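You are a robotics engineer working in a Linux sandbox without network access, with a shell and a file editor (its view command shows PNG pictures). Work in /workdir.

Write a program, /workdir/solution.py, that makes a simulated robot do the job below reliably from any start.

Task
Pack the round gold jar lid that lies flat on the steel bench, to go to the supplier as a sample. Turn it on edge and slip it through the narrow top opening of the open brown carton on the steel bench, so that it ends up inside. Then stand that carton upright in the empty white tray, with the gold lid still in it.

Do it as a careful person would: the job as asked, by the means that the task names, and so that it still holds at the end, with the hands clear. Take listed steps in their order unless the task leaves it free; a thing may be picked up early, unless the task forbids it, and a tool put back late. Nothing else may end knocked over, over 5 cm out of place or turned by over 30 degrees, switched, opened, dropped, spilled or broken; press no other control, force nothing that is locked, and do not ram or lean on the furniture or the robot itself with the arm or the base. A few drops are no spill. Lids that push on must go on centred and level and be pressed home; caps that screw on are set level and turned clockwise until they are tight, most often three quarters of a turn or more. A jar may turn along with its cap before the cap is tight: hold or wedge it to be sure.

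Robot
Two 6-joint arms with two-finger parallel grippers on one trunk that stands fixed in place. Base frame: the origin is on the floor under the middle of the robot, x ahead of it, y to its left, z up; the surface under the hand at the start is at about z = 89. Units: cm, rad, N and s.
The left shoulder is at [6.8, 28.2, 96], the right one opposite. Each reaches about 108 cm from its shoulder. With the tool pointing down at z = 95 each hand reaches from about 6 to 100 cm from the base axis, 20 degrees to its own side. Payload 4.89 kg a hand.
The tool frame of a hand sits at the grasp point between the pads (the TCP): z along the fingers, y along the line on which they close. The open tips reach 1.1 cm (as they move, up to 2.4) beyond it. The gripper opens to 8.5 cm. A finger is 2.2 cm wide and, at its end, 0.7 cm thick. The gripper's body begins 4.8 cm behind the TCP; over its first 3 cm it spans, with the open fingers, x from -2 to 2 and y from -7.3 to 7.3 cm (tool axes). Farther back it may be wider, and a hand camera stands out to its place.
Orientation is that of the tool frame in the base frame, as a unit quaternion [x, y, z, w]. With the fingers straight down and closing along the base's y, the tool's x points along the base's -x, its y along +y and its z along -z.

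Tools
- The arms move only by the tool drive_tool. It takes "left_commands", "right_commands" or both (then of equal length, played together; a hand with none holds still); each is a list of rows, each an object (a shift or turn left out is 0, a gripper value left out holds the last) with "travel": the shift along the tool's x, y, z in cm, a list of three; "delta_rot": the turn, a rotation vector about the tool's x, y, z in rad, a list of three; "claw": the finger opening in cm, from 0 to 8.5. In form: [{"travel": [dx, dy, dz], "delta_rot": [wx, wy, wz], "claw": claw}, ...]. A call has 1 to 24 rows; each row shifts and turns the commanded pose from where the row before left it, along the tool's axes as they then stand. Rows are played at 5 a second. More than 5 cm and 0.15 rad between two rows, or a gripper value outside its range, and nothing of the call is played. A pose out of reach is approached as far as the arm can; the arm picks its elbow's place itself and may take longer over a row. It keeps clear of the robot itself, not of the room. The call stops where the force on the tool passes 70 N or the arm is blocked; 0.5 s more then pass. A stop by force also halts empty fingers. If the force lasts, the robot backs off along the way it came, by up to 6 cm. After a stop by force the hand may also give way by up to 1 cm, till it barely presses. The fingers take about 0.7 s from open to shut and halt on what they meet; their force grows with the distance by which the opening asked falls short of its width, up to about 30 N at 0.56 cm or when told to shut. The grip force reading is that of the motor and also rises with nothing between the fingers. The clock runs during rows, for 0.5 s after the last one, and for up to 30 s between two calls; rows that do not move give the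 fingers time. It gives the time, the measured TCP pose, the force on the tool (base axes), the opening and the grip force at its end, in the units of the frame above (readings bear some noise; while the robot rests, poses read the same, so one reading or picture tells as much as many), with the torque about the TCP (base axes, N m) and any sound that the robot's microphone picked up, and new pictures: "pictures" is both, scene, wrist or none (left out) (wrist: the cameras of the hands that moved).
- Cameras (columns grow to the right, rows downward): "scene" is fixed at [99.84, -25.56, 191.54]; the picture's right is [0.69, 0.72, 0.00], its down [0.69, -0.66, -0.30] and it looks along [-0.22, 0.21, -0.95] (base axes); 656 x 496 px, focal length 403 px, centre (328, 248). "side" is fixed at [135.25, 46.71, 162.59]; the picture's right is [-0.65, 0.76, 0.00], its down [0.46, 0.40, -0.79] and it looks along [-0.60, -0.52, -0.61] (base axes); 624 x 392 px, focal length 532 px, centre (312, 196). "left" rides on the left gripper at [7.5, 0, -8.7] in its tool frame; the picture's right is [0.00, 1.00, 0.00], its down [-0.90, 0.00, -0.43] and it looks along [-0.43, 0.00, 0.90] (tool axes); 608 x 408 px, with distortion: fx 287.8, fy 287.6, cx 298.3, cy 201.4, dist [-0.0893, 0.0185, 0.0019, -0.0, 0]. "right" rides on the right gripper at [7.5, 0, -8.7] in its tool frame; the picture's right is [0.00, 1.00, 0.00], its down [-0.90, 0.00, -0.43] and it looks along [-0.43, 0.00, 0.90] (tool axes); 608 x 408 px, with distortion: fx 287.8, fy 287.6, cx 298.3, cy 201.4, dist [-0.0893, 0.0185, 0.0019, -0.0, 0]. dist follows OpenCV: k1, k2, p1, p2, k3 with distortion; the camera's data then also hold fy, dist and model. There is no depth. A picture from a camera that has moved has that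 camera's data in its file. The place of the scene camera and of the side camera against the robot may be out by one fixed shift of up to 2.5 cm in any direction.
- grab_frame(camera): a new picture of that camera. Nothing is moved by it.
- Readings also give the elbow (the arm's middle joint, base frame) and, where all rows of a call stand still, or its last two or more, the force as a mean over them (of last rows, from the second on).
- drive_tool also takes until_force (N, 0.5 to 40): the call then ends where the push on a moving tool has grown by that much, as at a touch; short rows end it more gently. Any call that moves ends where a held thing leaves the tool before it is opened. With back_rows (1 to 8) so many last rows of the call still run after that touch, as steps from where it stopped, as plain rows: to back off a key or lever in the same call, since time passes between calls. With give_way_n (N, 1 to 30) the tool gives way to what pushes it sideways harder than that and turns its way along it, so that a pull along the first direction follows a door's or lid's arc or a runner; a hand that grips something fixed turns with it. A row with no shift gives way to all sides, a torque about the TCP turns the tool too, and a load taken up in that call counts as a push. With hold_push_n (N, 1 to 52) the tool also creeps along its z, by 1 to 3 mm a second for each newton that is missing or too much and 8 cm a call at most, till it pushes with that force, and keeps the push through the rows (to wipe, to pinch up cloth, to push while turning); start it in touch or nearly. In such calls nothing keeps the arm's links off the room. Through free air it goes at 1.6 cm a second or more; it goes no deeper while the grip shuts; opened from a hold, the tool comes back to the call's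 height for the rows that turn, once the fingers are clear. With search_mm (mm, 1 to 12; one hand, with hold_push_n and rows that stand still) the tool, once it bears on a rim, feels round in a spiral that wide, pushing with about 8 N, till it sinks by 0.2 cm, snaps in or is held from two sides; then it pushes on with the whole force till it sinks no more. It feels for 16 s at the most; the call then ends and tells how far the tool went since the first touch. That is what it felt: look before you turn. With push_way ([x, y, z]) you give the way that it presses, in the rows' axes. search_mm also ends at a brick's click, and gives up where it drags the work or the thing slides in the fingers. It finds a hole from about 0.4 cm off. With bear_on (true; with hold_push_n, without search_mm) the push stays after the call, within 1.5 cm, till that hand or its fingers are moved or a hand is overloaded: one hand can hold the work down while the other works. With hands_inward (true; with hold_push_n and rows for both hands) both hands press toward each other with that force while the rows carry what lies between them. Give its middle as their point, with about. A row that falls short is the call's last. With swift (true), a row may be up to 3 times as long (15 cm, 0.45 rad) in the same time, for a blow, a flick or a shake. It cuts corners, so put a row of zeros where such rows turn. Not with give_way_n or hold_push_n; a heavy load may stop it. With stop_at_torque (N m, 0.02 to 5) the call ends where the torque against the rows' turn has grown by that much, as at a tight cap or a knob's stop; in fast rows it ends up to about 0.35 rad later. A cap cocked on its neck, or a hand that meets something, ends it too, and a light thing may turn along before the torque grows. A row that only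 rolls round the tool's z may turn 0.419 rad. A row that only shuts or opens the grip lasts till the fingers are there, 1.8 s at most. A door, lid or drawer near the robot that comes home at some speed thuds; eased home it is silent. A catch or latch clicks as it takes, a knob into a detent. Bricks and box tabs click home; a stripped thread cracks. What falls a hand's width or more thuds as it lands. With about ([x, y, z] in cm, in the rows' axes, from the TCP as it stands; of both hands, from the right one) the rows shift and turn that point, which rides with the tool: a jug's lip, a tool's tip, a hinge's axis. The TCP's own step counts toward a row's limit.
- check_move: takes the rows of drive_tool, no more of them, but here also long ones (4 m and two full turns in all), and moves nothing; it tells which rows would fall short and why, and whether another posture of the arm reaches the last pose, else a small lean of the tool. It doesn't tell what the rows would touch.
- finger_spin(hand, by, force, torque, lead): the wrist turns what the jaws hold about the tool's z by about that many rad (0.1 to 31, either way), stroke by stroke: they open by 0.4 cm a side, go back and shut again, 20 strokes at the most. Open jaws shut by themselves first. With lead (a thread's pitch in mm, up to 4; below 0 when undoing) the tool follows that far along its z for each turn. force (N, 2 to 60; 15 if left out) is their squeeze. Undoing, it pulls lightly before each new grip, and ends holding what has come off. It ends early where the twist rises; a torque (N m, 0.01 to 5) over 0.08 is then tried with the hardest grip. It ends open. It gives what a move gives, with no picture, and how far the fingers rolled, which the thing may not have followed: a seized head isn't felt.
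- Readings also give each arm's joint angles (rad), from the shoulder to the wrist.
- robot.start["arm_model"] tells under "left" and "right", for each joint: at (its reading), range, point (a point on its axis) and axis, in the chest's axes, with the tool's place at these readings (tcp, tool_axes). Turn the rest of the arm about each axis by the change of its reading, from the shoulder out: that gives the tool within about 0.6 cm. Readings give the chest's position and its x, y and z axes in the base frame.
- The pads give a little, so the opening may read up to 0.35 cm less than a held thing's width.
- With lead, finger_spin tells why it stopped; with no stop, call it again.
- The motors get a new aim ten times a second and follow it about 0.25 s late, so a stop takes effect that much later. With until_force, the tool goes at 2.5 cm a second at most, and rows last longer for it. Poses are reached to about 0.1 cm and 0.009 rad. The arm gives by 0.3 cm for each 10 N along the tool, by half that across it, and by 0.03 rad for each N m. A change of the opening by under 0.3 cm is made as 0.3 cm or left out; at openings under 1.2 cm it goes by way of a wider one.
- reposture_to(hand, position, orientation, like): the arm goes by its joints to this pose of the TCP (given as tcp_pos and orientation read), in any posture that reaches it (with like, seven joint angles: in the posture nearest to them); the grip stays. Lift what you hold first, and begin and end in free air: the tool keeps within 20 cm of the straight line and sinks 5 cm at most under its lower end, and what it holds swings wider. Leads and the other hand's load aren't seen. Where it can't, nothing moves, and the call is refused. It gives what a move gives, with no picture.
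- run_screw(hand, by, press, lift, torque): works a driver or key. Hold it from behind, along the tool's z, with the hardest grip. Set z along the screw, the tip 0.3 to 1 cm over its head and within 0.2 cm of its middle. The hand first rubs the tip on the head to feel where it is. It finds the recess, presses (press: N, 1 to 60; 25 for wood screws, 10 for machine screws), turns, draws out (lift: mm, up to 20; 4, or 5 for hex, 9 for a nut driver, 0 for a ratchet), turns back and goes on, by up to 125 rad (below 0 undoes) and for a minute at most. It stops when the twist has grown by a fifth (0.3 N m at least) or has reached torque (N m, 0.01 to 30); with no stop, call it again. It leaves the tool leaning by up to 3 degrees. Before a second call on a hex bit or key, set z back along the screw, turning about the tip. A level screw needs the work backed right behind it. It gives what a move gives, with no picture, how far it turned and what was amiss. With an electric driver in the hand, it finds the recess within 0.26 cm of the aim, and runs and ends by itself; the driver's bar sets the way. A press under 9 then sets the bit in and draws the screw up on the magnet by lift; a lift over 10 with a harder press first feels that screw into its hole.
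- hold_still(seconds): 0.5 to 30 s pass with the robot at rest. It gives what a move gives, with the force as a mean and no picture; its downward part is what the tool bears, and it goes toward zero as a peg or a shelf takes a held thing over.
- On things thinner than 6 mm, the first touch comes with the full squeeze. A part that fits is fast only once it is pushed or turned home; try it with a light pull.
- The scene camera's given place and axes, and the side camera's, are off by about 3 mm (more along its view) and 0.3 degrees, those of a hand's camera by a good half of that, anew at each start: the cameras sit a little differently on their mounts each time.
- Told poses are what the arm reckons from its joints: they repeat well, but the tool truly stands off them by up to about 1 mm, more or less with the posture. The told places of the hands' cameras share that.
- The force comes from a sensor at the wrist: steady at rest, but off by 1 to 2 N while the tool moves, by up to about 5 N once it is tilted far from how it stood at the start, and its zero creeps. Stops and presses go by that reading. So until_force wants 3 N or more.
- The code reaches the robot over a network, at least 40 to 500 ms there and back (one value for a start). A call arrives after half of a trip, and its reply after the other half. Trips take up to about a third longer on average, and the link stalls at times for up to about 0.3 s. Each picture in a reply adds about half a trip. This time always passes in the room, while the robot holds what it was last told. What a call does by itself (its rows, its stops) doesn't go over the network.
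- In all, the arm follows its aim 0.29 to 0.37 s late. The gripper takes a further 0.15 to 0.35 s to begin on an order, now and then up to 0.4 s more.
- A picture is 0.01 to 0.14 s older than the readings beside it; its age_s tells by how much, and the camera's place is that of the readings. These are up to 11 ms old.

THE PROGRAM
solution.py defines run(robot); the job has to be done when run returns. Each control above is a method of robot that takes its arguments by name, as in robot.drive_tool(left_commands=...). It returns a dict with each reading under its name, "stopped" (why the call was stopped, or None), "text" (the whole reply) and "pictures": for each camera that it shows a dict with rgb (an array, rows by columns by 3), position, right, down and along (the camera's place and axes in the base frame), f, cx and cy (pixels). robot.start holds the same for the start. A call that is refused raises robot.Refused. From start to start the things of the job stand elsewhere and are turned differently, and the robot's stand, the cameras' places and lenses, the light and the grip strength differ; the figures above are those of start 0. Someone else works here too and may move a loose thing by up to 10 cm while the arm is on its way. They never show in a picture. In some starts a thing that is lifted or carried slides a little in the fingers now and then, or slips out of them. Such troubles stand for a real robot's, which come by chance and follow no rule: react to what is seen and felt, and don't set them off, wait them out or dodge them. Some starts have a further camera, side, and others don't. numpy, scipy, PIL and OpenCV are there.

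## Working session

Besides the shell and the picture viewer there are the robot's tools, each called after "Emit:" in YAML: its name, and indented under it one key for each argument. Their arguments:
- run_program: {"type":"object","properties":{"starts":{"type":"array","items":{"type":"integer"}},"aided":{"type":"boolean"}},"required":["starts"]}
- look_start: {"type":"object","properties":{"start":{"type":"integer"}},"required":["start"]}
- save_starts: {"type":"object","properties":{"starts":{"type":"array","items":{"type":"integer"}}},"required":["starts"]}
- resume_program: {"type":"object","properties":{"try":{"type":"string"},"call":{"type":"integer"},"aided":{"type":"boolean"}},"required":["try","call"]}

Start 0 reads:
time: 0.0
left_tcp_pos: [56.32, 31.4, 117.11]
left_orientation: [0.0, 1.0, 0.001, 0.0]
left_wrist_force: [0.0, 0.0, 0.0]
left_moment: [0.0, 0.0, 0.0]
left_opening: 8.52
left_grasp_force: 0.2
left_joint angles: [-0.056, 0.012, 0.0, 1.485, 1.499, 1.573, -0.056]
left_elbow: [6.62, 41.29, 138.48]
right_tcp_pos: [53.38, -17.1, 113.84]
right_orientation: [0.0, 1.0, 0.0, 0.0]
right_wrist_force: [0.0, 0.0, 0.0]
right_moment: [0.0, 0.0, 0.0]
right_opening: 8.52
right_grasp_force: 0.0
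right_joint angles: [0.23, 0.061, 0.0, 1.518, 1.58, 1.571, 0.23]
right_elbow: [8.41, -40.7, 138.4]
chest position: [0.01, 0.02, 95.99]
chest axes: [[1.0, 0.0, 0.0], [0.0, 1.0, 0.0], [0.0, 0.0, 1.0]]
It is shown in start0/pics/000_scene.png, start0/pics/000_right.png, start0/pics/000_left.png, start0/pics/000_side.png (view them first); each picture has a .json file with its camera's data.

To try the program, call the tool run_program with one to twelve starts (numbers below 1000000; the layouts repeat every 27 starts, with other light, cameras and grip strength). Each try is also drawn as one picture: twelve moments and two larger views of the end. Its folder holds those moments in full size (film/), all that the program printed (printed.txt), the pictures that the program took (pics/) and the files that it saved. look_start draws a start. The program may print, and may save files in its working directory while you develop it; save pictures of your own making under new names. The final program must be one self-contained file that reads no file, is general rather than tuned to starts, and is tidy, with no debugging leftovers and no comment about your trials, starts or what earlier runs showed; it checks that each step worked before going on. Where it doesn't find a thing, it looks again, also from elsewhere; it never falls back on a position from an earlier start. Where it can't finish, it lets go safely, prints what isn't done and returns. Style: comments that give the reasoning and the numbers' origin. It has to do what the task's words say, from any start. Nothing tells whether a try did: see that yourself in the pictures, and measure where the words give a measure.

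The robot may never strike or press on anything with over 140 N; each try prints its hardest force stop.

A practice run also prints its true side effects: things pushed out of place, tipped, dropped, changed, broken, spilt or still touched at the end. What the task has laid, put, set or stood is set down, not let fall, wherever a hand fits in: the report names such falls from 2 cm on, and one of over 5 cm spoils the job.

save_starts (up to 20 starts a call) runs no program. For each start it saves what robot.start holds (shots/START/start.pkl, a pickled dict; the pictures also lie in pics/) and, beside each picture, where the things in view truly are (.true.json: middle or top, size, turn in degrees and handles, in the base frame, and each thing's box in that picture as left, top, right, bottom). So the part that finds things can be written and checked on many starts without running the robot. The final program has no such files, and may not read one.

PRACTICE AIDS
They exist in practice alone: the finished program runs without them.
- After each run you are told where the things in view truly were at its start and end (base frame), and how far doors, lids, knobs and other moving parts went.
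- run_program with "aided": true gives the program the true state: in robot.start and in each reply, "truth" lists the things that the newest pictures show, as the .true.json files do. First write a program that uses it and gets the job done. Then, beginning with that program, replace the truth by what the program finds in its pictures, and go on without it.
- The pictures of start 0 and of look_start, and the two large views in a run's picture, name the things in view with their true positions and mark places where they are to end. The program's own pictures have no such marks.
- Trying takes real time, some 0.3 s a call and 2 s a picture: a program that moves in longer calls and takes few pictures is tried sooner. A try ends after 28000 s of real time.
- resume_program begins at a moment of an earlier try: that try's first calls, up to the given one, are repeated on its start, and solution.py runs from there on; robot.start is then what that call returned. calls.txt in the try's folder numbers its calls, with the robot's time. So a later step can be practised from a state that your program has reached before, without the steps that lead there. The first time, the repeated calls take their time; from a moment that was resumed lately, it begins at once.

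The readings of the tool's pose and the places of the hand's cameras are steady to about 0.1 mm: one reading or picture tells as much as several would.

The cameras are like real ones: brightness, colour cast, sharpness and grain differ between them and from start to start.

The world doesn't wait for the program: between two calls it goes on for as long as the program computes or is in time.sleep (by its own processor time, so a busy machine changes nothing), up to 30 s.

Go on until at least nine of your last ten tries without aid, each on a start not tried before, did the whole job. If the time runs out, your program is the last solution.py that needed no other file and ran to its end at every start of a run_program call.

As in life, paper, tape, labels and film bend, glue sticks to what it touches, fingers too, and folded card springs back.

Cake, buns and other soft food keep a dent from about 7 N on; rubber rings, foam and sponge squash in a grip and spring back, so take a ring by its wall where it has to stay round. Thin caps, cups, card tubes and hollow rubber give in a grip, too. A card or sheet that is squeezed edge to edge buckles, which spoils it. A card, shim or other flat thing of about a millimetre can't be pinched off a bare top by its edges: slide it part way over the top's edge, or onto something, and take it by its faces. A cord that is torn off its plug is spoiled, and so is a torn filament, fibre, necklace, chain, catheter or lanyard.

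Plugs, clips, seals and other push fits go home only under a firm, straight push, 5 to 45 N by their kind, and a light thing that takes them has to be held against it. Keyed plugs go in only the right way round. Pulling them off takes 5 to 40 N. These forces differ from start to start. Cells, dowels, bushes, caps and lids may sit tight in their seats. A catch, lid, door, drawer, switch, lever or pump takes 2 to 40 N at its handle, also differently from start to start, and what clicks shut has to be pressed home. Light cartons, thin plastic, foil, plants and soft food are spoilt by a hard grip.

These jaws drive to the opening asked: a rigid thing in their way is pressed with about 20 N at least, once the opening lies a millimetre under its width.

```bash
cd /workdir; ls -laR . | head -50; cat start0/pics/*.json; nproc; python3 -c "import cv2, scipy, numpy; print(cv2.__version__, scipy.__version__, numpy.__version__)"
```

```text
.:
total 16
drwxr-xr-x  4 agent agent 4096 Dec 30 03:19 .
drwxr-xr-x 22 root  root  4096 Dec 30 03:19 ..
drwxr-xr-x  2 agent agent 4096 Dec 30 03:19 pics
drwxr-xr-x  3 agent agent 4096 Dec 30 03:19 start0

./pics:
total 8
drwxr-xr-x 2 agent agent 4096 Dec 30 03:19 .
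drwxr-xr-x 4 agent agent 4096 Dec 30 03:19 ..

./start0:
total 12
drwxr-xr-x 3 agent agent 4096 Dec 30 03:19 .
drwxr-xr-x 4 agent agent 4096 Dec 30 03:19 ..
drwxr-xr-x 2 agent agent 4096 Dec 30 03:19 pics

./start0/pics:
total 1552
drwxr-xr-x 2 agent agent   4096 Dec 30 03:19 .
drwxr-xr-x 3 agent agent   4096 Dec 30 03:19 ..
-rw-r--r-- 1 agent agent    268 Jan  1  1970 000_left.json
-rw-r--r-- 1 agent agent 318507 Jan  1  1970 000_left.png
-rw-r--r-- 1 agent agent    271 Jan  1  1970 000_right.json
-rw-r--r-- 1 agent agent 296059 Jan  1  1970 000_right.png
-rw-r--r-- 1 agent agent    195 Jan  1  1970 000_scene.json
-rw-r--r-- 1 agent agent 529158 Jan  1  1970 000_scene.png
-rw-r--r-- 1 agent agent    196 Jan  1  1970 000_side.json
-rw-r--r-- 1 agent agent 410942 Jan  1  1970 000_side.png
{"position": [48.76, 31.43, 125.85], "right": [-0.001, 1.0, 0.0009], "down": [0.9024, 0.0005, 0.4308], "along": [0.4308, 0.0013, -0.9024], "f": 287.8, "cx": 298.3, "cy": 201.4, "fy": 287.6, "dist": [-0.0893, 0.0185, 0.0019, -0.0, 0], "model": "radial", "age_s": 0.102}{"position": [45.95, -17.07, 122.53], "right": [-0.0011, 1.0, -0.0003], "down": [0.9027, 0.0011, 0.4302], "along": [0.4302, 0.0002, -0.9027], "f": 287.8, "cx": 298.3, "cy": 201.4, "fy": 287.6, "dist": [-0.0893, 0.0185, 0.0019, -0.0, 0], "model": "radial", "age_s": 0.096}{"position": [99.84, -25.56, 191.54], "right": [0.6898, 0.724, 0.0], "down": [0.6903, -0.6578, -0.3013], "along": [-0.2181, 0.2078, -0.9535], "f": 403.3, "cx": 328.0, "cy": 248.0, "age_s": 0.118}{"position": [135.25, 46.71, 162.59], "right": [-0.6548, 0.7558, 0.0], "down": [0.4624, 0.4006, -0.7911], "along": [-0.5979, -0.518, -0.6117], "f": 531.9, "cx": 312.0, "cy": 196.0, "age_s": 0.105}2
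4.12.0 1.16.1 2.3.5
```

View /workdir/start0/pics/000_scene.png

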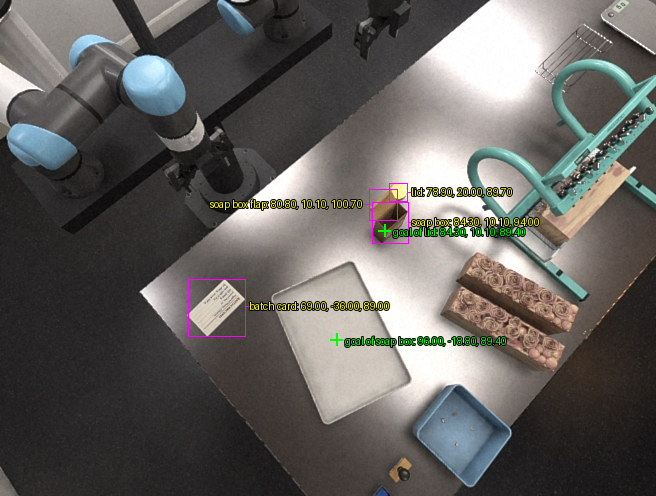

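View /workdir/start0/pics/000_right.png

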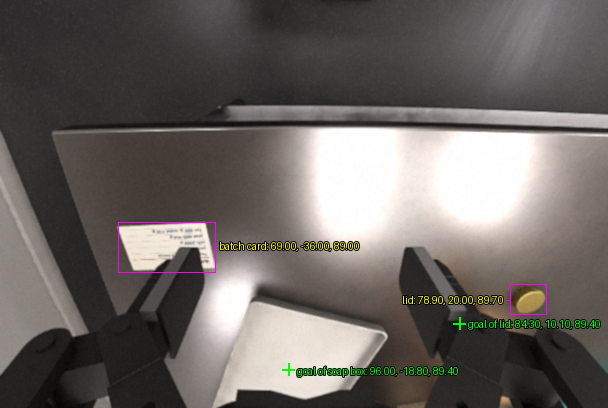

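View /workdir/start0/pics/000_left.png

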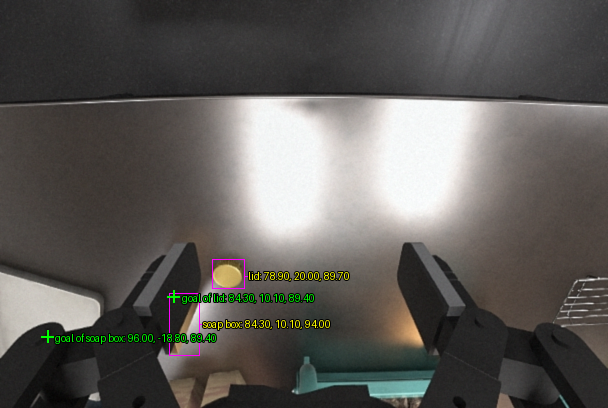

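View /workdir/start0/pics/000_side.png

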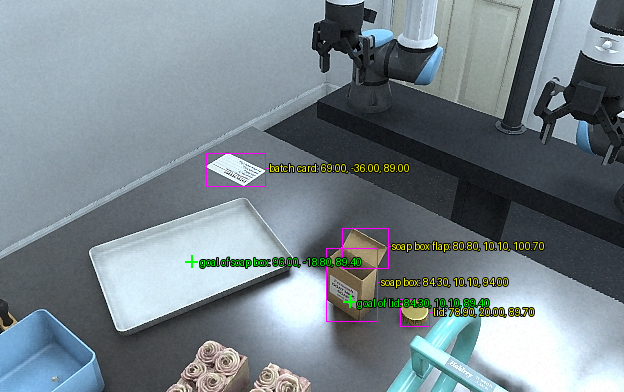

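Emit:
save_starts:
  starts: [0,1,2,3,4,5,6,7,8,9,10,11,12,13,14,15,16,17,18,19]

```text
shots/0: start.pkl, pics/000_scene.true.json, pics/000_right.true.json, pics/000_left.true.json, pics/000_side.true.json
shots/1: start.pkl, pics/000_scene.true.json, pics/000_right.true.json, pics/000_left.true.json, pics/000_side.true.json
shots/2: start.pkl, pics/000_scene.true.json, pics/000_right.true.json, pics/000_left.true.json, pics/000_side.true.json
shots/3: start.pkl, pics/000_scene.true.json, pics/000_right.true.json, pics/000_left.true.json, pics/000_side.true.json
shots/4: start.pkl, pics/000_scene.true.json, pics/000_right.true.json, pics/000_left.true.json, pics/000_side.true.json
shots/5: start.pkl, pics/000_scene.true.json, pics/000_right.true.json, pics/000_left.true.json, pics/000_side.true.json
shots/6: start.pkl, pics/000_scene.true.json, pics/000_right.true.json, pics/000_left.true.json, pics/000_side.true.json
shots/7: start.pkl, pics/000_scene.true.json, pics/000_right.true.json, pics/000_left.true.json, pics/000_side.true.json
shots/8: start.pkl, pics/000_scene.true.json, pics/000_right.true.json, pics/000_left.true.json, pics/000_side.true.json
shots/9: start.pkl, pics/000_scene.true.json, pics/000_right.true.json, pics/000_left.true.json, pics/000_side.true.json
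shots/10: start.pkl, pics/000_scene.true.json, pics/000_right.true.json, pics/000_left.true.json, pics/000_side.true.json
shots/11: start.pkl, pics/000_scene.true.json, pics/000_right.true.json, pics/000_left.true.json, pics/000_side.true.json
shots/12: start.pkl, pics/000_scene.true.json, pics/000_right.true.json, pics/000_left.true.json, pics/000_side.true.json
shots/13: start.pkl, pics/000_scene.true.json, pics/000_right.true.json, pics/000_left.true.json, pics/000_side.true.json
shots/14: start.pkl, pics/000_scene.true.json, pics/000_right.true.json, pics/000_left.true.json, pics/000_side.true.json
shots/15: start.pkl, pics/000_scene.true.json, pics/000_right.true.json, pics/000_left.true.json, pics/000_side.true.json
shots/16: start.pkl, pics/000_scene.true.json, pics/000_right.true.json, pics/000_left.true.json, pics/000_side.true.json
shots/17: start.pkl, pics/000_scene.true.json, pics/000_right.true.json, pics/000_left.true.json, pics/000_side.true.json
shots/18: start.pkl, pics/000_scene.true.json, pics/000_right.true.json, pics/000_left.true.json, pics/000_side.true.json
shots/19: start.pkl, pics/000_scene.true.json, pics/000_right.true.json, pics/000_left.true.json, pics/000_side.true.json
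```

Emit:
save_starts:
  starts: [20,21,22,23,24,25,26,27,28,29,30,31,32,33,34,35,36,37,38,39]

```text
shots/20: start.pkl, pics/000_scene.true.json, pics/000_right.true.json, pics/000_left.true.json, pics/000_side.true.json
shots/21: start.pkl, pics/000_scene.true.json, pics/000_right.true.json, pics/000_left.true.json, pics/000_side.true.json
shots/22: start.pkl, pics/000_scene.true.json, pics/000_right.true.json, pics/000_left.true.json, pics/000_side.true.json
shots/23: start.pkl, pics/000_scene.true.json, pics/000_right.true.json, pics/000_left.true.json, pics/000_side.true.json
shots/24: start.pkl, pics/000_scene.true.json, pics/000_right.true.json, pics/000_left.true.json, pics/000_side.true.json
shots/25: start.pkl, pics/000_scene.true.json, pics/000_right.true.json, pics/000_left.true.json, pics/000_side.true.json
shots/26: start.pkl, pics/000_scene.true.json, pics/000_right.true.json, pics/000_left.true.json, pics/000_side.true.json
shots/27: start.pkl, pics/000_scene.true.json, pics/000_right.true.json, pics/000_left.true.json, pics/000_side.true.json
shots/28: start.pkl, pics/000_scene.true.json, pics/000_right.true.json, pics/000_left.true.json, pics/000_side.true.json
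shots/29: start.pkl, pics/000_scene.true.json, pics/000_right.true.json, pics/000_left.true.json, pics/000_side.true.json
shots/30: start.pkl, pics/000_scene.true.json, pics/000_right.true.json, pics/000_left.true.json, pics/000_side.true.json
shots/31: start.pkl, pics/000_scene.true.json, pics/000_right.true.json, pics/000_left.true.json, pics/000_side.true.json
shots/32: start.pkl, pics/000_scene.true.json, pics/000_right.true.json, pics/000_left.true.json, pics/000_side.true.json
shots/33: start.pkl, pics/000_scene.true.json, pics/000_right.true.json, pics/000_left.true.json, pics/000_side.true.json
shots/34: start.pkl, pics/000_scene.true.json, pics/000_right.true.json, pics/000_left.true.json, pics/000_side.true.json
shots/35: start.pkl, pics/000_scene.true.json, pics/000_right.true.json, pics/000_left.true.json, pics/000_side.true.json
shots/36: start.pkl, pics/000_scene.true.json, pics/000_right.true.json, pics/000_left.true.json, pics/000_side.true.json
shots/37: start.pkl, pics/000_scene.true.json, pics/000_right.true.json, pics/000_left.true.json, pics/000_side.true.json
shots/38: start.pkl, pics/000_scene.true.json, pics/000_right.true.json, pics/000_left.true.json, pics/000_side.true.json
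shots/39: start.pkl, pics/000_scene.true.json, pics/000_right.true.json, pics/000_left.true.json, pics/000_side.true.json
```

```bash
cd /workdir; ls shots/0 shots/0/pics; cat shots/0/pics/*.true.json; python3 -c "
import pickle, pprint
s=pickle.load(open('shots/0/start.pkl','rb'))
for k,v in s.items():
    if k=='pictures':
        for c,p in v.items():
            print(c,{a:(b if a!='rgb' else b.shape) for a,b in p.items()})
    else:
        print(k); pprint.pprint(v,width=200)
"
```

```text
shots/0:
pics
start.pkl

shots/0/pics:
000_left.json
000_left.png
000_left.true.json
000_right.json
000_right.png
000_right.true.json
000_scene.json
000_scene.png
000_scene.true.json
000_side.json
000_side.png
000_side.true.json
{"time_s": 0.0, "things": [{"name": "lid", "centre": [78.9, 20.0, 89.7], "size": [4.7, 4.7, 1.5], "yaw": -90.0, "tilt": 0, "foot_top_z": [89.0, 90.5], "box": [212, 259, 244, 288]}, {"name": "box", "top": [84.3, 10.1, 89.4], "size": [6.8, 3.3], "yaw": 89.0}, {"name": "soap box", "centre": [84.3, 10.1, 94.0], "size": [7.4, 3.9, 10.0], "yaw": 89.0, "tilt": 0, "foot_top_z": [89.0, 99.0], "box": [169, 293, 199, 355]}, {"name": "white drying tray", "top": [96.0, -18.8, 89.4], "size": [31.8, 21.8], "yaw": -19.0}, {"name": "batch card", "centre": [69.0, -36.0, 89.0], "size": [12.7, 7.6, 0.0], "yaw": -87.0, "tilt": 0, "foot_top_z": [89.0, 89.0]}, {"name": "soap box flap", "centre": [80.8, 10.1, 100.7], "handles": [[79.9, 10.2, 101.4]], "moves": "turns", "axis": [-0.01, -1.0, 0.0], "pivot": [82.3, 10.1, 99.0], "now": 135.0, "shut_open": [0.0, 135.0]}]}{"time_s": 0.0, "things": [{"name": "lid", "centre": [78.9, 20.0, 89.7], "size": [4.7, 4.7, 1.5], "yaw": -90.0, "tilt": 0, "foot_top_z": [89.0, 90.5], "box": [510, 284, 546, 314]}, {"name": "box", "top": [84.3, 10.1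, 89.4], "size": [6.8, 3.3], "yaw": 89.0}, {"name": "soap box", "centre": [84.3, 10.1, 94.0], "size": [7.4, 3.9, 10.0], "yaw": 89.0, "tilt": 0, "foot_top_z": [89.0, 99.0]}, {"name": "white drying tray", "top": [96.0, -18.8, 89.4], "size": [31.8, 21.8], "yaw": -19.0}, {"name": "batch card", "centre": [69.0, -36.0, 89.0], "size": [12.7, 7.6, 0.0], "yaw": -87.0, "tilt": 0, "foot_top_z": [89.0, 89.0], "box": [118, 222, 215, 272]}, {"name": "soap box flap", "centre": [80.8, 10.1, 100.7], "handles": [[79.9, 10.2, 101.4]], "moves": "turns", "axis": [-0.01, -1.0, 0.0], "pivot": [82.3, 10.1, 99.0], "now": 135.0, "shut_open": [0.0, 135.0]}]}{"time_s": 0.0, "things": [{"name": "lid", "centre": [78.9, 20.0, 89.7], "size": [4.7, 4.7, 1.5], "yaw": -90.0, "tilt": 0, "foot_top_z": [89.0, 90.5], "box": [389, 183, 407, 201]}, {"name": "box", "top": [84.3, 10.1, 89.4], "size": [6.8, 3.3], "yaw": 89.0}, {"name": "soap box", "centre": [84.3, 10.1, 94.0], "size": [7.4, 3.9, 10.0], "yaw": 89.0, "tilt": 0, "foot_top_z": [89.0, 99.0], "box": [372, 202, 408, 243]}, {"name": "white drying tray", "top": [96.0, -18.8, 89.4], "size": [31.8, 21.8], "yaw": -19.0}, {"name": "batch card", "centre": [69.0, -36.0, 89.0], "size": [12.7, 7.6, 0.0], "yaw": -87.0, "tilt": 0, "foot_top_z": [89.0, 89.0], "box": [188, 279, 245, 336]}, {"name": "soap box flap", "centre": [80.8, 10.1, 100.7], "handles": [[79.9, 10.2, 101.4]], "moves": "turns", "axis": [-0.01, -1.0, 0.0], "pivot": [82.3, 10.1, 99.0], "now": 135.0, "shut_open": [0.0, 135.0], "box": [369, 189, 397, 220]}]}{"time_s": 0.0, "things": [{"name": "lid", "centre": [78.9, 20.0, 89.7], "size": [4.7, 4.7, 1.5], "yaw": -90.0, "tilt": 0, "foot_top_z": [89.0, 90.5], "box": [400, 299, 429, 326]}, {"name": "box", "top": [84.3, 10.1, 89.4], "size": [6.8, 3.3], "yaw":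 89.0}, {"name": "soap box", "centre": [84.3, 10.1, 94.0], "size": [7.4, 3.9, 10.0], "yaw": 89.0, "tilt": 0, "foot_top_z": [89.0, 99.0], "box": [326, 248, 377, 321]}, {"name": "white drying tray", "top": [96.0, -18.8, 89.4], "size": [31.8, 21.8], "yaw": -19.0}, {"name": "batch card", "centre": [69.0, -36.0, 89.0], "size": [12.7, 7.6, 0.0], "yaw": -87.0, "tilt": 0, "foot_top_z": [89.0, 89.0], "box": [206, 153, 265, 186]}, {"name": "soap box flap", "centre": [80.8, 10.1, 100.7], "handles": [[79.9, 10.2, 101.4]], "moves": "turns", "axis": [-0.01, -1.0, 0.0], "pivot": [82.3, 10.1, 99.0], "now": 135.0, "shut_open": [0.0, 135.0], "box": [342, 228, 388, 268]}]}stopped
None
text
('time: 0.0\n'
 'left_tcp_pos: [56.32, 31.4, 117.11]\n'
 'left_orientation: [0.0, 1.0, 0.001, 0.0]\n'
 'left_wrist_force: [0.0, 0.0, 0.0]\n'
 'left_moment: [0.0, 0.0, 0.0]\n'
 'left_opening: 8.52\n'
 'left_grasp_force: 0.2\n'
 'left_joint angles: [-0.056, 0.012, 0.0, 1.485, 1.499, 1.573, -0.056]\n'
 'left_elbow: [6.62, 41.29, 138.48]\n'
 'right_tcp_pos: [53.38, -17.1, 113.84]\n'
 'right_orientation: [0.0, 1.0, 0.0, 0.0]\n'
 'right_wrist_force: [0.0, 0.0, 0.0]\n'
 'right_moment: [0.0, 0.0, 0.0]\n'
 'right_opening: 8.52\n'
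 'right_grasp_force: 0.0\n'
 'right_joint angles: [0.23, 0.061, 0.0, 1.518, 1.58, 1.571, 0.23]\n'
 'right_elbow: [8.41, -40.7, 138.4]\n'
 'chest position: [0.01, 0.02, 95.99]\n'
 'chest axes: [[1.0, 0.0, 0.0], [0.0, 1.0, 0.0], [0.0, 0.0, 1.0]]')
time
0.0
left_tcp_pos
[56.32, 31.4, 117.11]
left_orientation
[0.0, 1.0, 0.001, 0.0]
left_wrist_force
[0.0, 0.0, 0.0]
left_moment
[0.0, 0.0, 0.0]
left_opening
8.52
left_grasp_force
0.2
left_joint angles
[-0.056, 0.012, 0.0, 1.485, 1.499, 1.573, -0.056]
left_elbow
[6.62, 41.29, 138.48]
right_tcp_pos
[53.38, -17.1, 113.84]
right_orientation
[0.0, 1.0, 0.0, 0.0]
right_wrist_force
[0.0, 0.0, 0.0]
right_moment
[0.0, 0.0, 0.0]
right_opening
8.52
right_grasp_force
0.0
right_joint angles
[0.23, 0.061, 0.0, 1.518, 1.58, 1.571, 0.23]
right_elbow
[8.41, -40.7, 138.4]
chest position
[0.01, 0.02, 95.99]
chest axes
[[1.0, 0.0, 0.0], [0.0, 1.0, 0.0], [0.0, 0.0, 1.0]]
scene {'position': array([ 99.84, -25.56, 191.54]), 'right': array([0.6898, 0.724 , 0.    ]), 'down': array([ 0.6903, -0.6578, -0.3013]), 'along': array([-0.2181,  0.2078, -0.9535]), 'f': 403.3, 'cx': 328.0, 'cy': 248.0, 'age_s': 0.118, 'rgb': (496, 656, 3)}
right {'position': array([ 45.95, -17.07, 122.53]), 'right': array([-1.1e-03,  1.0e+00, -3.0e-04]), 'down': array([0.9027, 0.0011, 0.4302]), 'along': array([ 4.302e-01,  2.000e-04, -9.027e-01]), 'f': 287.8, 'cx': 298.3, 'cy': 201.4, 'fy': 287.6, 'dist': array([-0.0893,  0.0185,  0.0019, -0.    ,  0.    ]), 'model': 'radial', 'age_s': 0.096, 'rgb': (408, 608, 3)}
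left {'position': array([ 48.76,  31.43, 125.85]), 'right': array([-1.e-03,  1.e+00,  9.e-04]), 'down': array([9.024e-01, 5.000e-04, 4.308e-01]), 'along': array([ 0.4308,  0.0013, -0.9024]), 'f': 287.8, 'cx': 298.3, 'cy': 201.4, 'fy': 287.6, 'dist': array([-0.0893,  0.0185,  0.0019, -0.    ,  0.    ]), 'model': 'radial', 'age_s': 0.102, 'rgb': (408, 608, 3)}
side {'position': array([135.25,  46.71, 162.59]), 'right': array([-0.6548,  0.7558,  0.    ]), 'down': array([ 0.4624,  0.4006, -0.7911]), 'along': array([-0.5979, -0.518 , -0.6117]), 'f': 531.9, 'cx': 312.0, 'cy': 196.0, 'age_s': 0.105, 'rgb': (392, 624, 3)}
arm_model
{'left': {'at': [-0.05585, 0.01274, 0.0, 1.4858, 1.49854, 1.57167, -0.0555],
          'axis': [[0.0, 0.0, -1.0], [-0.0557, 0.9984, 0.0], [0.0, 0.0, 0.0], [-0.0557, 0.9984, 0.0], [0.0557, -0.9984, 0.0], [0.9984, 0.0557, -0.0001], [0.0001, -0.0009, 1.0]],
          'point': [[6.0, 42.0, 0.0], [6.77, 28.22, 0.0], [6.77, 28.22, 0.0], [6.58, 41.33, 42.5], [45.62, 43.51, 45.32], [46.33, 30.83, 45.32], [56.31, 31.4, 35.32]],
          'range': [[-2.96706, 2.96706], [-1.65806, 1.95477], [0.0, 0.0], [0.03491, 2.86234], [-1.15192, 4.76475], [-2.96706, 2.96706], [-3.05433, 3.05433]],
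          'slides': [False, False, False, False, False, False, False],
          'tcp': [56.31, 31.41, 21.12],
          'tool_axes': [[-1.0, -0.0003, 0.0001], [-0.0003, 1.0, 0.0009], [-0.0001, 0.0009, -1.0]]},
 'right': {'at': [0.23073, 0.06196, 0.0, 1.51809, 1.57917, 1.57062, 0.23056],
           'axis': [[0.0, 0.0, 1.0], [-0.2288, 0.9735, 0.0], [0.0, 0.0, 0.0], [-0.2288, 0.9735, 0.0], [0.2288, -0.9735, 0.0], [-0.9735, -0.2288, 0.0008], [-0.0008, -0.0001, -1.0]],
           'point': [[6.0, -42.0, 0.0], [2.84, -28.57, 0.0], [2.84, -28.57, 0.0], [8.4, -40.72, 42.42], [46.56, -31.75, 42.06], [43.65, -19.39, 42.06], [53.38, -17.1, 32.05]],
           'range': [[-2.96706, 2.96706], [-1.65806, 1.95477], [0.0, 0.0], [0.03491, 2.86234], [-1.15192, 4.76475], [-2.96706, 2.96706], [-3.05433, 3.05433]],
           'slides': [False, False, False, False, False, False, False],
           'tcp': [53.37, -17.1, 17.85],
           'tool_axes': [[-1.0, -0.0003, 0.0008], [-0.0003, 1.0, -0.0001], [-0.0008, -0.0001, -1.0]]}}
```

```bash
cd /workdir; cat > tab.py <<'E'
import json,glob,pickle,sys,os
for i in sorted(int(x) for x in os.listdir('shots')):
    T={}
    for f in glob.glob(f'shots/{i}/pics/*.true.json'):
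        for t in json.load(open(f))['things']: T[t['name']]=t
    s=pickle.load(open(f'shots/{i}/start.pkl','rb'))
    l=T['lid'];b=T['soap box'];tr=T['white drying tray'];f=T['soap box flap']
    print(i,'lid',l['centre'],l['size'],'box',b['centre'],b['size'],b['yaw'],T['box']['size'],'flap',f['pivot'],f['handles'],f['now'],'tray',tr['top'],tr['size'],tr['yaw'],list(s['pictures']), [k for k in T if k not in('lid','soap box','white drying tray','soap box flap','box','batch card')])
for i in sorted(int(x) for x in os.listdir('shots')):
    s=pickle.load(open(f'shots/{i}/start.pkl','rb'))
    print(i,s['left_tcp_pos'],s['right_tcp_pos'],s['chest position'],[(c,p['position'].tolist(),p['f'],p['rgb'].shape) for c,p in s['pictures'].items() if c in('scene','side')],s['pictures']['left']['f'])
E
python3 tab.py
```

```text
0 lid [78.9, 20.0, 89.7] [4.7, 4.7, 1.5] box [84.3, 10.1, 94.0] [7.4, 3.9, 10.0] 89.0 [6.8, 3.3] flap [82.3, 10.1, 99.0] [[79.9, 10.2, 101.4]] 135.0 tray [96.0, -18.8, 89.4] [31.8, 21.8] -19.0 ['scene', 'right', 'left', 'side'] []
1 lid [70.0, 21.9, 89.7] [4.7, 4.7, 1.5] box [53.8, 11.5, 94.0] [7.4, 3.9, 10.0] 84.0 [6.8, 3.3] flap [51.9, 11.7, 99.0] [[49.4, 12.0, 101.4]] 135.0 tray [84.5, -10.8, 89.4] [31.8, 21.8] -86.0 ['scene', 'right', 'left', 'side'] []
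2 lid [61.7, 15.0, 89.7] [4.7, 4.7, 1.5] box [59.1, 1.7, 94.0] [7.4, 3.9, 10.0] 94.0 [6.8, 3.3] flap [57.2, 1.5, 99.0] [[54.7, 1.3, 101.4]] 135.0 tray [82.7, -34.9, 89.4] [31.8, 21.8] -95.0 ['scene', 'right', 'left', 'side'] ['drying tray']
3 lid [78.2, 25.0, 89.7] [4.7, 4.7, 1.5] box [62.1, 6.0, 94.0] [7.4, 3.9, 10.0] -122.0 [6.8, 3.3] flap [63.8, 5.0, 99.0] [[65.9, 3.7, 101.4]] 135.0 tray [96.6, -27.7, 89.4] [31.8, 21.8] -41.0 ['scene', 'right', 'left', 'side'] []
4 lid [73.3, 15.0, 89.7] [4.7, 4.7, 1.5] box [77.4, -7.8, 94.0] [7.4, 3.9, 10.0] 41.0 [6.8, 3.3] flap [76.1, -6.3, 99.0] [[74.5, -4.5, 101.4]] 135.0 tray [91.0, -35.8, 89.4] [31.8, 21.8] 5.0 ['scene', 'right', 'left', 'side'] ['drying tray']
5 lid [70.0, 27.3, 89.7] [4.7, 4.7, 1.5] box [63.3, 7.8, 94.0] [7.4, 3.9, 10.0] 20.0 [6.8, 3.3] flap [62.6, 9.6, 99.0] [[61.8, 11.9, 101.4]] 135.0 tray [89.7, -22.7, 89.4] [31.8, 21.8] 174.0 ['scene', 'right', 'left', 'side'] ['drying tray']
6 lid [66.2, 20.0, 89.7] [4.7, 4.7, 1.5] box [72.2, 11.3, 94.0] [7.4, 3.9, 10.0] 57.0 [6.8, 3.3] flap [70.6, 12.4, 99.0] [[68.5, 13.7, 101.4]] 135.0 tray [91.9, -22.0, 89.4] [31.8, 21.8] 81.0 ['scene', 'right', 'left', 'side'] []
7 lid [71.2, 20.0, 89.7] [4.7, 4.7, 1.5] box [65.1, -3.2, 94.0] [7.4, 3.9, 10.0] -89.0 [6.8, 3.3] flap [67.0, -3.2, 99.0] [[69.5, -3.1, 101.4]] 135.0 tray [91.7, -21.5, 89.4] [31.8, 21.8] 122.0 ['scene', 'right', 'left', 'side'] []
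8 lid [65.0, 25.8, 89.7] [4.7, 4.7, 1.5] box [48.6, 1.9, 94.0] [7.4, 3.9, 10.0] 101.0 [6.8, 3.3] flap [46.7, 1.5, 99.0] [[44.3, 1.0, 101.4]] 135.0 tray [73.0, -6.6, 89.4] [31.8, 21.8] 141.0 ['scene', 'right', 'left', 'side'] ['drying tray']
9 lid [72.8, 25.0, 89.7] [4.7, 4.7, 1.5] box [71.2, -5.6, 94.0] [7.4, 3.9, 10.0] 135.0 [6.8, 3.3] flap [69.8, -7.0, 99.0] [[68.0, -8.7, 101.4]] 135.0 tray [100.4, -31.2, 89.4] [31.8, 21.8] 0.0 ['scene', 'right', 'left', 'side'] []
10 lid [78.7, 20.0, 89.7] [4.7, 4.7, 1.5] box [56.9, 5.7, 94.0] [7.4, 3.9, 10.0] 122.0 [6.8, 3.3] flap [55.2, 4.7, 99.0] [[53.1, 3.4, 101.4]] 135.0 tray [99.6, -20.9, 89.4] [31.8, 21.8] -9.0 ['scene', 'right', 'left', 'side'] []
11 lid [75.0, 18.6, 89.7] [4.7, 4.7, 1.5] box [77.2, -0.4, 94.0] [7.4, 3.9, 10.0] -5.0 [6.8, 3.3] flap [77.4, 1.5, 99.0] [[77.6, 4.0, 101.4]] 135.0 tray [95.2, -42.0, 89.4] [31.8, 21.8] 8.0 ['scene', 'right', 'left', 'side'] []
12 lid [75.0, 20.4, 89.7] [4.7, 4.7, 1.5] box [58.4, -14.9, 94.0] [7.4, 3.9, 10.0] 87.0 [6.8, 3.3] flap [56.4, -14.8, 99.0] [[54.0, -14.7, 101.4]] 135.0 tray [82.4, -4.5, 89.4] [31.8, 21.8] 12.0 ['scene', 'right', 'left', 'side'] ['drying tray']
13 lid [70.0, 26.4, 89.7] [4.7, 4.7, 1.5] box [54.5, 22.3, 94.0] [7.4, 3.9, 10.0] -40.0 [6.8, 3.3] flap [55.7, 23.8, 99.0] [[57.3, 25.7, 101.4]] 135.0 tray [88.2, -29.7, 89.4] [31.8, 21.8] -6.0 ['scene', 'right', 'left', 'side'] ['drying tray']
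14 lid [67.9, 20.0, 89.7] [4.7, 4.7, 1.5] box [48.9, 19.3, 94.0] [7.4, 3.9, 10.0] 108.0 [6.8, 3.3] flap [47.1, 18.7, 99.0] [[44.7, 17.9, 101.4]] 135.0 tray [68.3, -9.3, 89.4] [31.8, 21.8] -129.0 ['scene', 'right', 'left', 'side'] ['drying tray', 'soap cutter handle']
15 lid [73.0, 20.0, 89.7] [4.7, 4.7, 1.5] box [74.3, 3.0, 94.0] [7.4, 3.9, 10.0] -98.0 [6.8, 3.3] flap [76.2, 2.7, 99.0] [[78.7, 2.4, 101.4]] 135.0 tray [86.3, -24.8, 89.4] [31.8, 21.8] 68.0 ['scene', 'right', 'left', 'side'] ['drying tray']
16 lid [65.0, 26.4, 89.7] [4.7, 4.7, 1.5] box [46.9, 30.0, 94.0] [7.4, 3.9, 10.0] 125.0 [6.8, 3.3] flap [45.3, 28.9, 99.0] [[43.3, 27.5, 101.4]] 135.0 tray [84.7, -30.5, 89.4] [31.8, 21.8] 48.0 ['scene', 'right', 'left', 'side'] []
17 lid [65.0, 32.1, 89.7] [4.7, 4.7, 1.5] box [63.5, 14.5, 94.0] [7.4, 3.9, 10.0] 124.0 [6.8, 3.3] flap [61.9, 13.4, 99.0] [[59.8, 12.0, 101.4]] 135.0 tray [75.4, -11.9, 89.4] [31.8, 21.8] -89.0 ['scene', 'right', 'left', 'side'] ['drying tray']
18 lid [70.0, 25.2, 89.7] [4.7, 4.7, 1.5] box [56.3, 32.2, 94.0] [7.4, 3.9, 10.0] -7.0 [6.8, 3.3] flap [56.5, 34.1, 99.0] [[56.9, 36.6, 101.4]] 135.0 tray [88.3, -20.1, 89.4] [31.8, 21.8] 42.0 ['scene', 'right', 'left', 'side'] ['soap cutter handle']
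19 lid [70.0, 18.5, 89.7] [4.7, 4.7, 1.5] box [50.7, -15.4, 94.0] [7.4, 3.9, 10.0] 132.0 [6.8, 3.3] flap [49.2, -16.7, 99.0] [[47.4, -18.3, 101.4]] 135.0 tray [77.3, -6.9, 89.4] [31.8, 21.8] -44.0 ['scene', 'right', 'left', 'side'] ['drying tray']
20 lid [70.0, 29.6, 89.7] [4.7, 4.7, 1.5] box [52.9, -0.7, 94.0] [7.4, 3.9, 10.0] -157.0 [6.8, 3.3] flap [53.7, -2.5, 99.0] [[54.6, -4.8, 101.4]] 135.0 tray [87.6, -21.8, 89.4] [31.8, 21.8] 52.0 ['scene', 'right', 'left', 'side'] []
21 lid [75.0, 23.3, 89.7] [4.7, 4.7, 1.5] box [66.7, 27.7, 94.0] [7.4, 3.9, 10.0] -175.0 [6.8, 3.3] flap [66.9, 25.8, 99.0] [[67.1, 23.3, 101.4]] 135.0 tray [83.2, -2.7, 89.4] [31.8, 21.8] 53.0 ['scene', 'right', 'left', 'side'] ['drying tray']
22 lid [61.8, 20.0, 89.7] [4.7, 4.7, 1.5] box [54.9, 1.5, 94.0] [7.4, 3.9, 10.0] 163.0 [6.8, 3.3] flap [54.3, -0.4, 99.0] [[53.6, -2.7, 101.4]] 135.0 tray [78.8, -30.8, 89.4] [31.8, 21.8] -98.0 ['scene', 'right', 'left', 'side'] ['drying tray', 'eleventh wire peg', 'soap cutter handle']
23 lid [65.0, 28.5, 89.7] [4.7, 4.7, 1.5] box [52.7, 29.0, 94.0] [7.4, 3.9, 10.0] -151.0 [6.8, 3.3] flap [53.7, 27.3, 99.0] [[54.9, 25.1, 101.4]] 135.0 tray [79.1, -4.1, 89.4] [31.8, 21.8] 76.0 ['scene', 'right', 'left', 'side'] ['soap cutter handle']
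24 lid [65.0, 23.5, 89.7] [4.7, 4.7, 1.5] box [48.6, 20.6, 94.0] [7.4, 3.9, 10.0] -136.0 [6.8, 3.3] flap [50.0, 19.2, 99.0] [[51.7, 17.4, 101.4]] 135.0 tray [84.7, -31.3, 89.4] [31.8, 21.8] -3.0 ['scene', 'right', 'left', 'side'] ['drying tray', 'soap cutter handle', 'eleventh wire peg', 'tenth wire peg', 'ninth wire peg', 'eighth wire peg']
25 lid [75.0, 16.7, 89.7] [4.7, 4.7, 1.5] box [59.7, 5.5, 94.0] [7.4, 3.9, 10.0] -113.0 [6.8, 3.3] flap [61.5, 4.7, 99.0] [[63.8, 3.7, 101.4]] 135.0 tray [96.6, -17.1, 89.4] [31.8, 21.8] 80.0 ['scene', 'right', 'left', 'side'] ['soap cutter handle']
26 lid [74.3, 15.0, 89.7] [4.7, 4.7, 1.5] box [67.9, -15.6, 94.0] [7.4, 3.9, 10.0] 138.0 [6.8, 3.3] flap [66.6, -17.1, 99.0] [[64.9, -18.9, 101.4]] 135.0 tray [98.5, -38.0, 89.4] [31.8, 21.8] -89.0 ['scene', 'right', 'left', 'side'] []
27 lid [78.9, 20.0, 89.7] [4.7, 4.7, 1.5] box [84.3, 10.1, 94.0] [7.4, 3.9, 10.0] 89.0 [6.8, 3.3] flap [82.4, 10.1, 99.0] [[79.9, 10.1, 101.4]] 135.0 tray [96.0, -18.8, 89.4] [31.8, 21.8] -19.0 ['scene', 'right', 'left', 'side'] []
28 lid [70.0, 21.9, 89.7] [4.7, 4.7, 1.5] box [53.8, 11.5, 94.0] [7.4, 3.9, 10.0] 84.0 [6.8, 3.3] flap [51.9, 11.7, 99.0] [[49.4, 12.0, 101.4]] 135.0 tray [84.5, -10.8, 89.4] [31.8, 21.8] -86.0 ['scene', 'right', 'left', 'side'] []
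29 lid [61.7, 15.0, 89.7] [4.7, 4.7, 1.5] box [59.1, 1.7, 94.0] [7.4, 3.9, 10.0] 94.0 [6.8, 3.3] flap [57.2, 1.5, 99.0] [[54.7, 1.3, 101.4]] 135.0 tray [82.7, -34.9, 89.4] [31.8, 21.8] -95.0 ['scene', 'right', 'left', 'side'] ['drying tray']
30 lid [78.2, 25.0, 89.7] [4.7, 4.7, 1.5] box [62.1, 6.0, 94.0] [7.4, 3.9, 10.0] -121.0 [6.8, 3.3] flap [63.8, 5.0, 99.0] [[65.9, 3.7, 101.4]] 135.0 tray [96.6, -27.7, 89.4] [31.8, 21.8] -41.0 ['scene', 'right', 'left', 'side'] []
31 lid [73.3, 15.0, 89.7] [4.7, 4.7, 1.5] box [77.4, -7.8, 94.0] [7.4, 3.9, 10.0] 41.0 [6.8, 3.3] flap [76.1, -6.3, 99.0] [[74.5, -4.5, 101.4]] 135.0 tray [91.0, -35.8, 89.4] [31.8, 21.8] 5.0 ['scene', 'right', 'left', 'side'] []
32 lid [70.0, 27.3, 89.7] [4.7, 4.7, 1.5] box [63.3, 7.8, 94.0] [7.4, 3.9, 10.0] 20.0 [6.8, 3.3] flap [62.6, 9.6, 99.0] [[61.8, 11.9, 101.4]] 135.0 tray [89.7, -22.7, 89.4] [31.8, 21.8] 173.0 ['scene', 'right', 'left', 'side'] ['soap cutter handle', 'eleventh wire peg', 'tenth wire peg']
33 lid [66.2, 20.0, 89.7] [4.7, 4.7, 1.5] box [72.2, 11.3, 94.0] [7.4, 3.9, 10.0] 57.0 [6.8, 3.3] flap [70.6, 12.4, 99.0] [[68.5, 13.7, 101.4]] 135.0 tray [91.9, -22.0, 89.4] [31.8, 21.8] 81.0 ['scene', 'right', 'left', 'side'] ['soap cutter handle', 'eleventh wire peg']
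34 lid [71.2, 20.0, 89.7] [4.7, 4.7, 1.5] box [65.1, -3.2, 94.0] [7.4, 3.9, 10.0] -89.0 [6.8, 3.3] flap [67.0, -3.2, 99.0] [[69.5, -3.1, 101.4]] 135.0 tray [91.7, -21.5, 89.4] [31.8, 21.8] 122.0 ['scene', 'right', 'left', 'side'] ['drying tray']
35 lid [65.0, 25.8, 89.7] [4.7, 4.7, 1.5] box [48.6, 1.9, 94.0] [7.4, 3.9, 10.0] 101.0 [6.8, 3.3] flap [46.7, 1.5, 99.0] [[44.3, 1.0, 101.4]] 135.0 tray [73.0, -6.6, 89.4] [31.8, 21.8] 141.0 ['scene', 'right', 'left', 'side'] ['drying tray']
36 lid [72.8, 25.0, 89.7] [4.7, 4.7, 1.5] box [71.2, -5.6, 94.0] [7.4, 3.9, 10.0] 134.0 [6.8, 3.3] flap [69.8, -7.0, 99.0] [[68.0, -8.7, 101.4]] 135.0 tray [100.4, -31.2, 89.4] [31.8, 21.8] 0.0 ['scene', 'right', 'left', 'side'] ['eleventh wire peg']
37 lid [78.7, 20.0, 89.7] [4.7, 4.7, 1.5] box [56.9, 5.7, 94.0] [7.4, 3.9, 10.0] 122.0 [6.8, 3.3] flap [55.2, 4.7, 99.0] [[53.1, 3.4, 101.4]] 135.0 tray [99.6, -20.9, 89.4] [31.8, 21.8] -9.0 ['scene', 'right', 'left', 'side'] []
38 lid [75.0, 18.6, 89.7] [4.7, 4.7, 1.5] box [77.2, -0.4, 94.0] [7.4, 3.9, 10.0] -5.0 [6.8, 3.3] flap [77.4, 1.5, 99.0] [[77.6, 4.0, 101.4]] 135.0 tray [95.2, -42.0, 89.4] [31.8, 21.8] 8.0 ['scene', 'right', 'left', 'side'] []Traceback (most recent call last):
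  File "/workdir/tab.py", line 8, in <module>
    print(i,'lid',l['centre'],l['size'],'box',b['centre'],b['size'],b['yaw'],T['box']['size'],'flap',f['pivot'],f['handles'],f['now'],'tray',tr['top'],tr['size'],tr['yaw'],list(s['pictures']), [k for k in T if k not in('lid','soap box','white drying tray','soap box flap','box','batch card')])
                                                                             ~^^^^^^^
KeyError: 'box'
```

```bash
cd /workdir; cat > mont.py <<'E'
import pickle,sys,cv2,numpy as np
cam=sys.argv[1]; ids=[int(x) for x in sys.argv[3:]]
ims=[]
for i in ids:
    s=pickle.load(open(f'shots/{i}/start.pkl','rb'))
    if cam not in s['pictures']: continue
    im=s['pictures'][cam]['rgb'][:,:,::-1].copy()
    im=cv2.resize(im,(656,496)) if cam=='scene' else cv2.resize(im,(608,408))
    cv2.putText(im,str(i),(10,30),0,1,(0,255,0),2); ims.append(im)
while len(ims)%3: ims.append(ims[0]*0)
cv2.imwrite(sys.argv[2],np.vstack([np.hstack(ims[i:i+3]) for i in range(0,len(ims),3)]))
E
mkdir -p v; python3 mont.py scene v/a.png 0 1 2 3 4 5 6 7 8; python3 mont.py scene v/b.png 9 10 11 12 13 14 15 16 17;python3 mont.py scene v/c.png 18 19 20 21 22 23 24 25 26
```

```text
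(no output)
```

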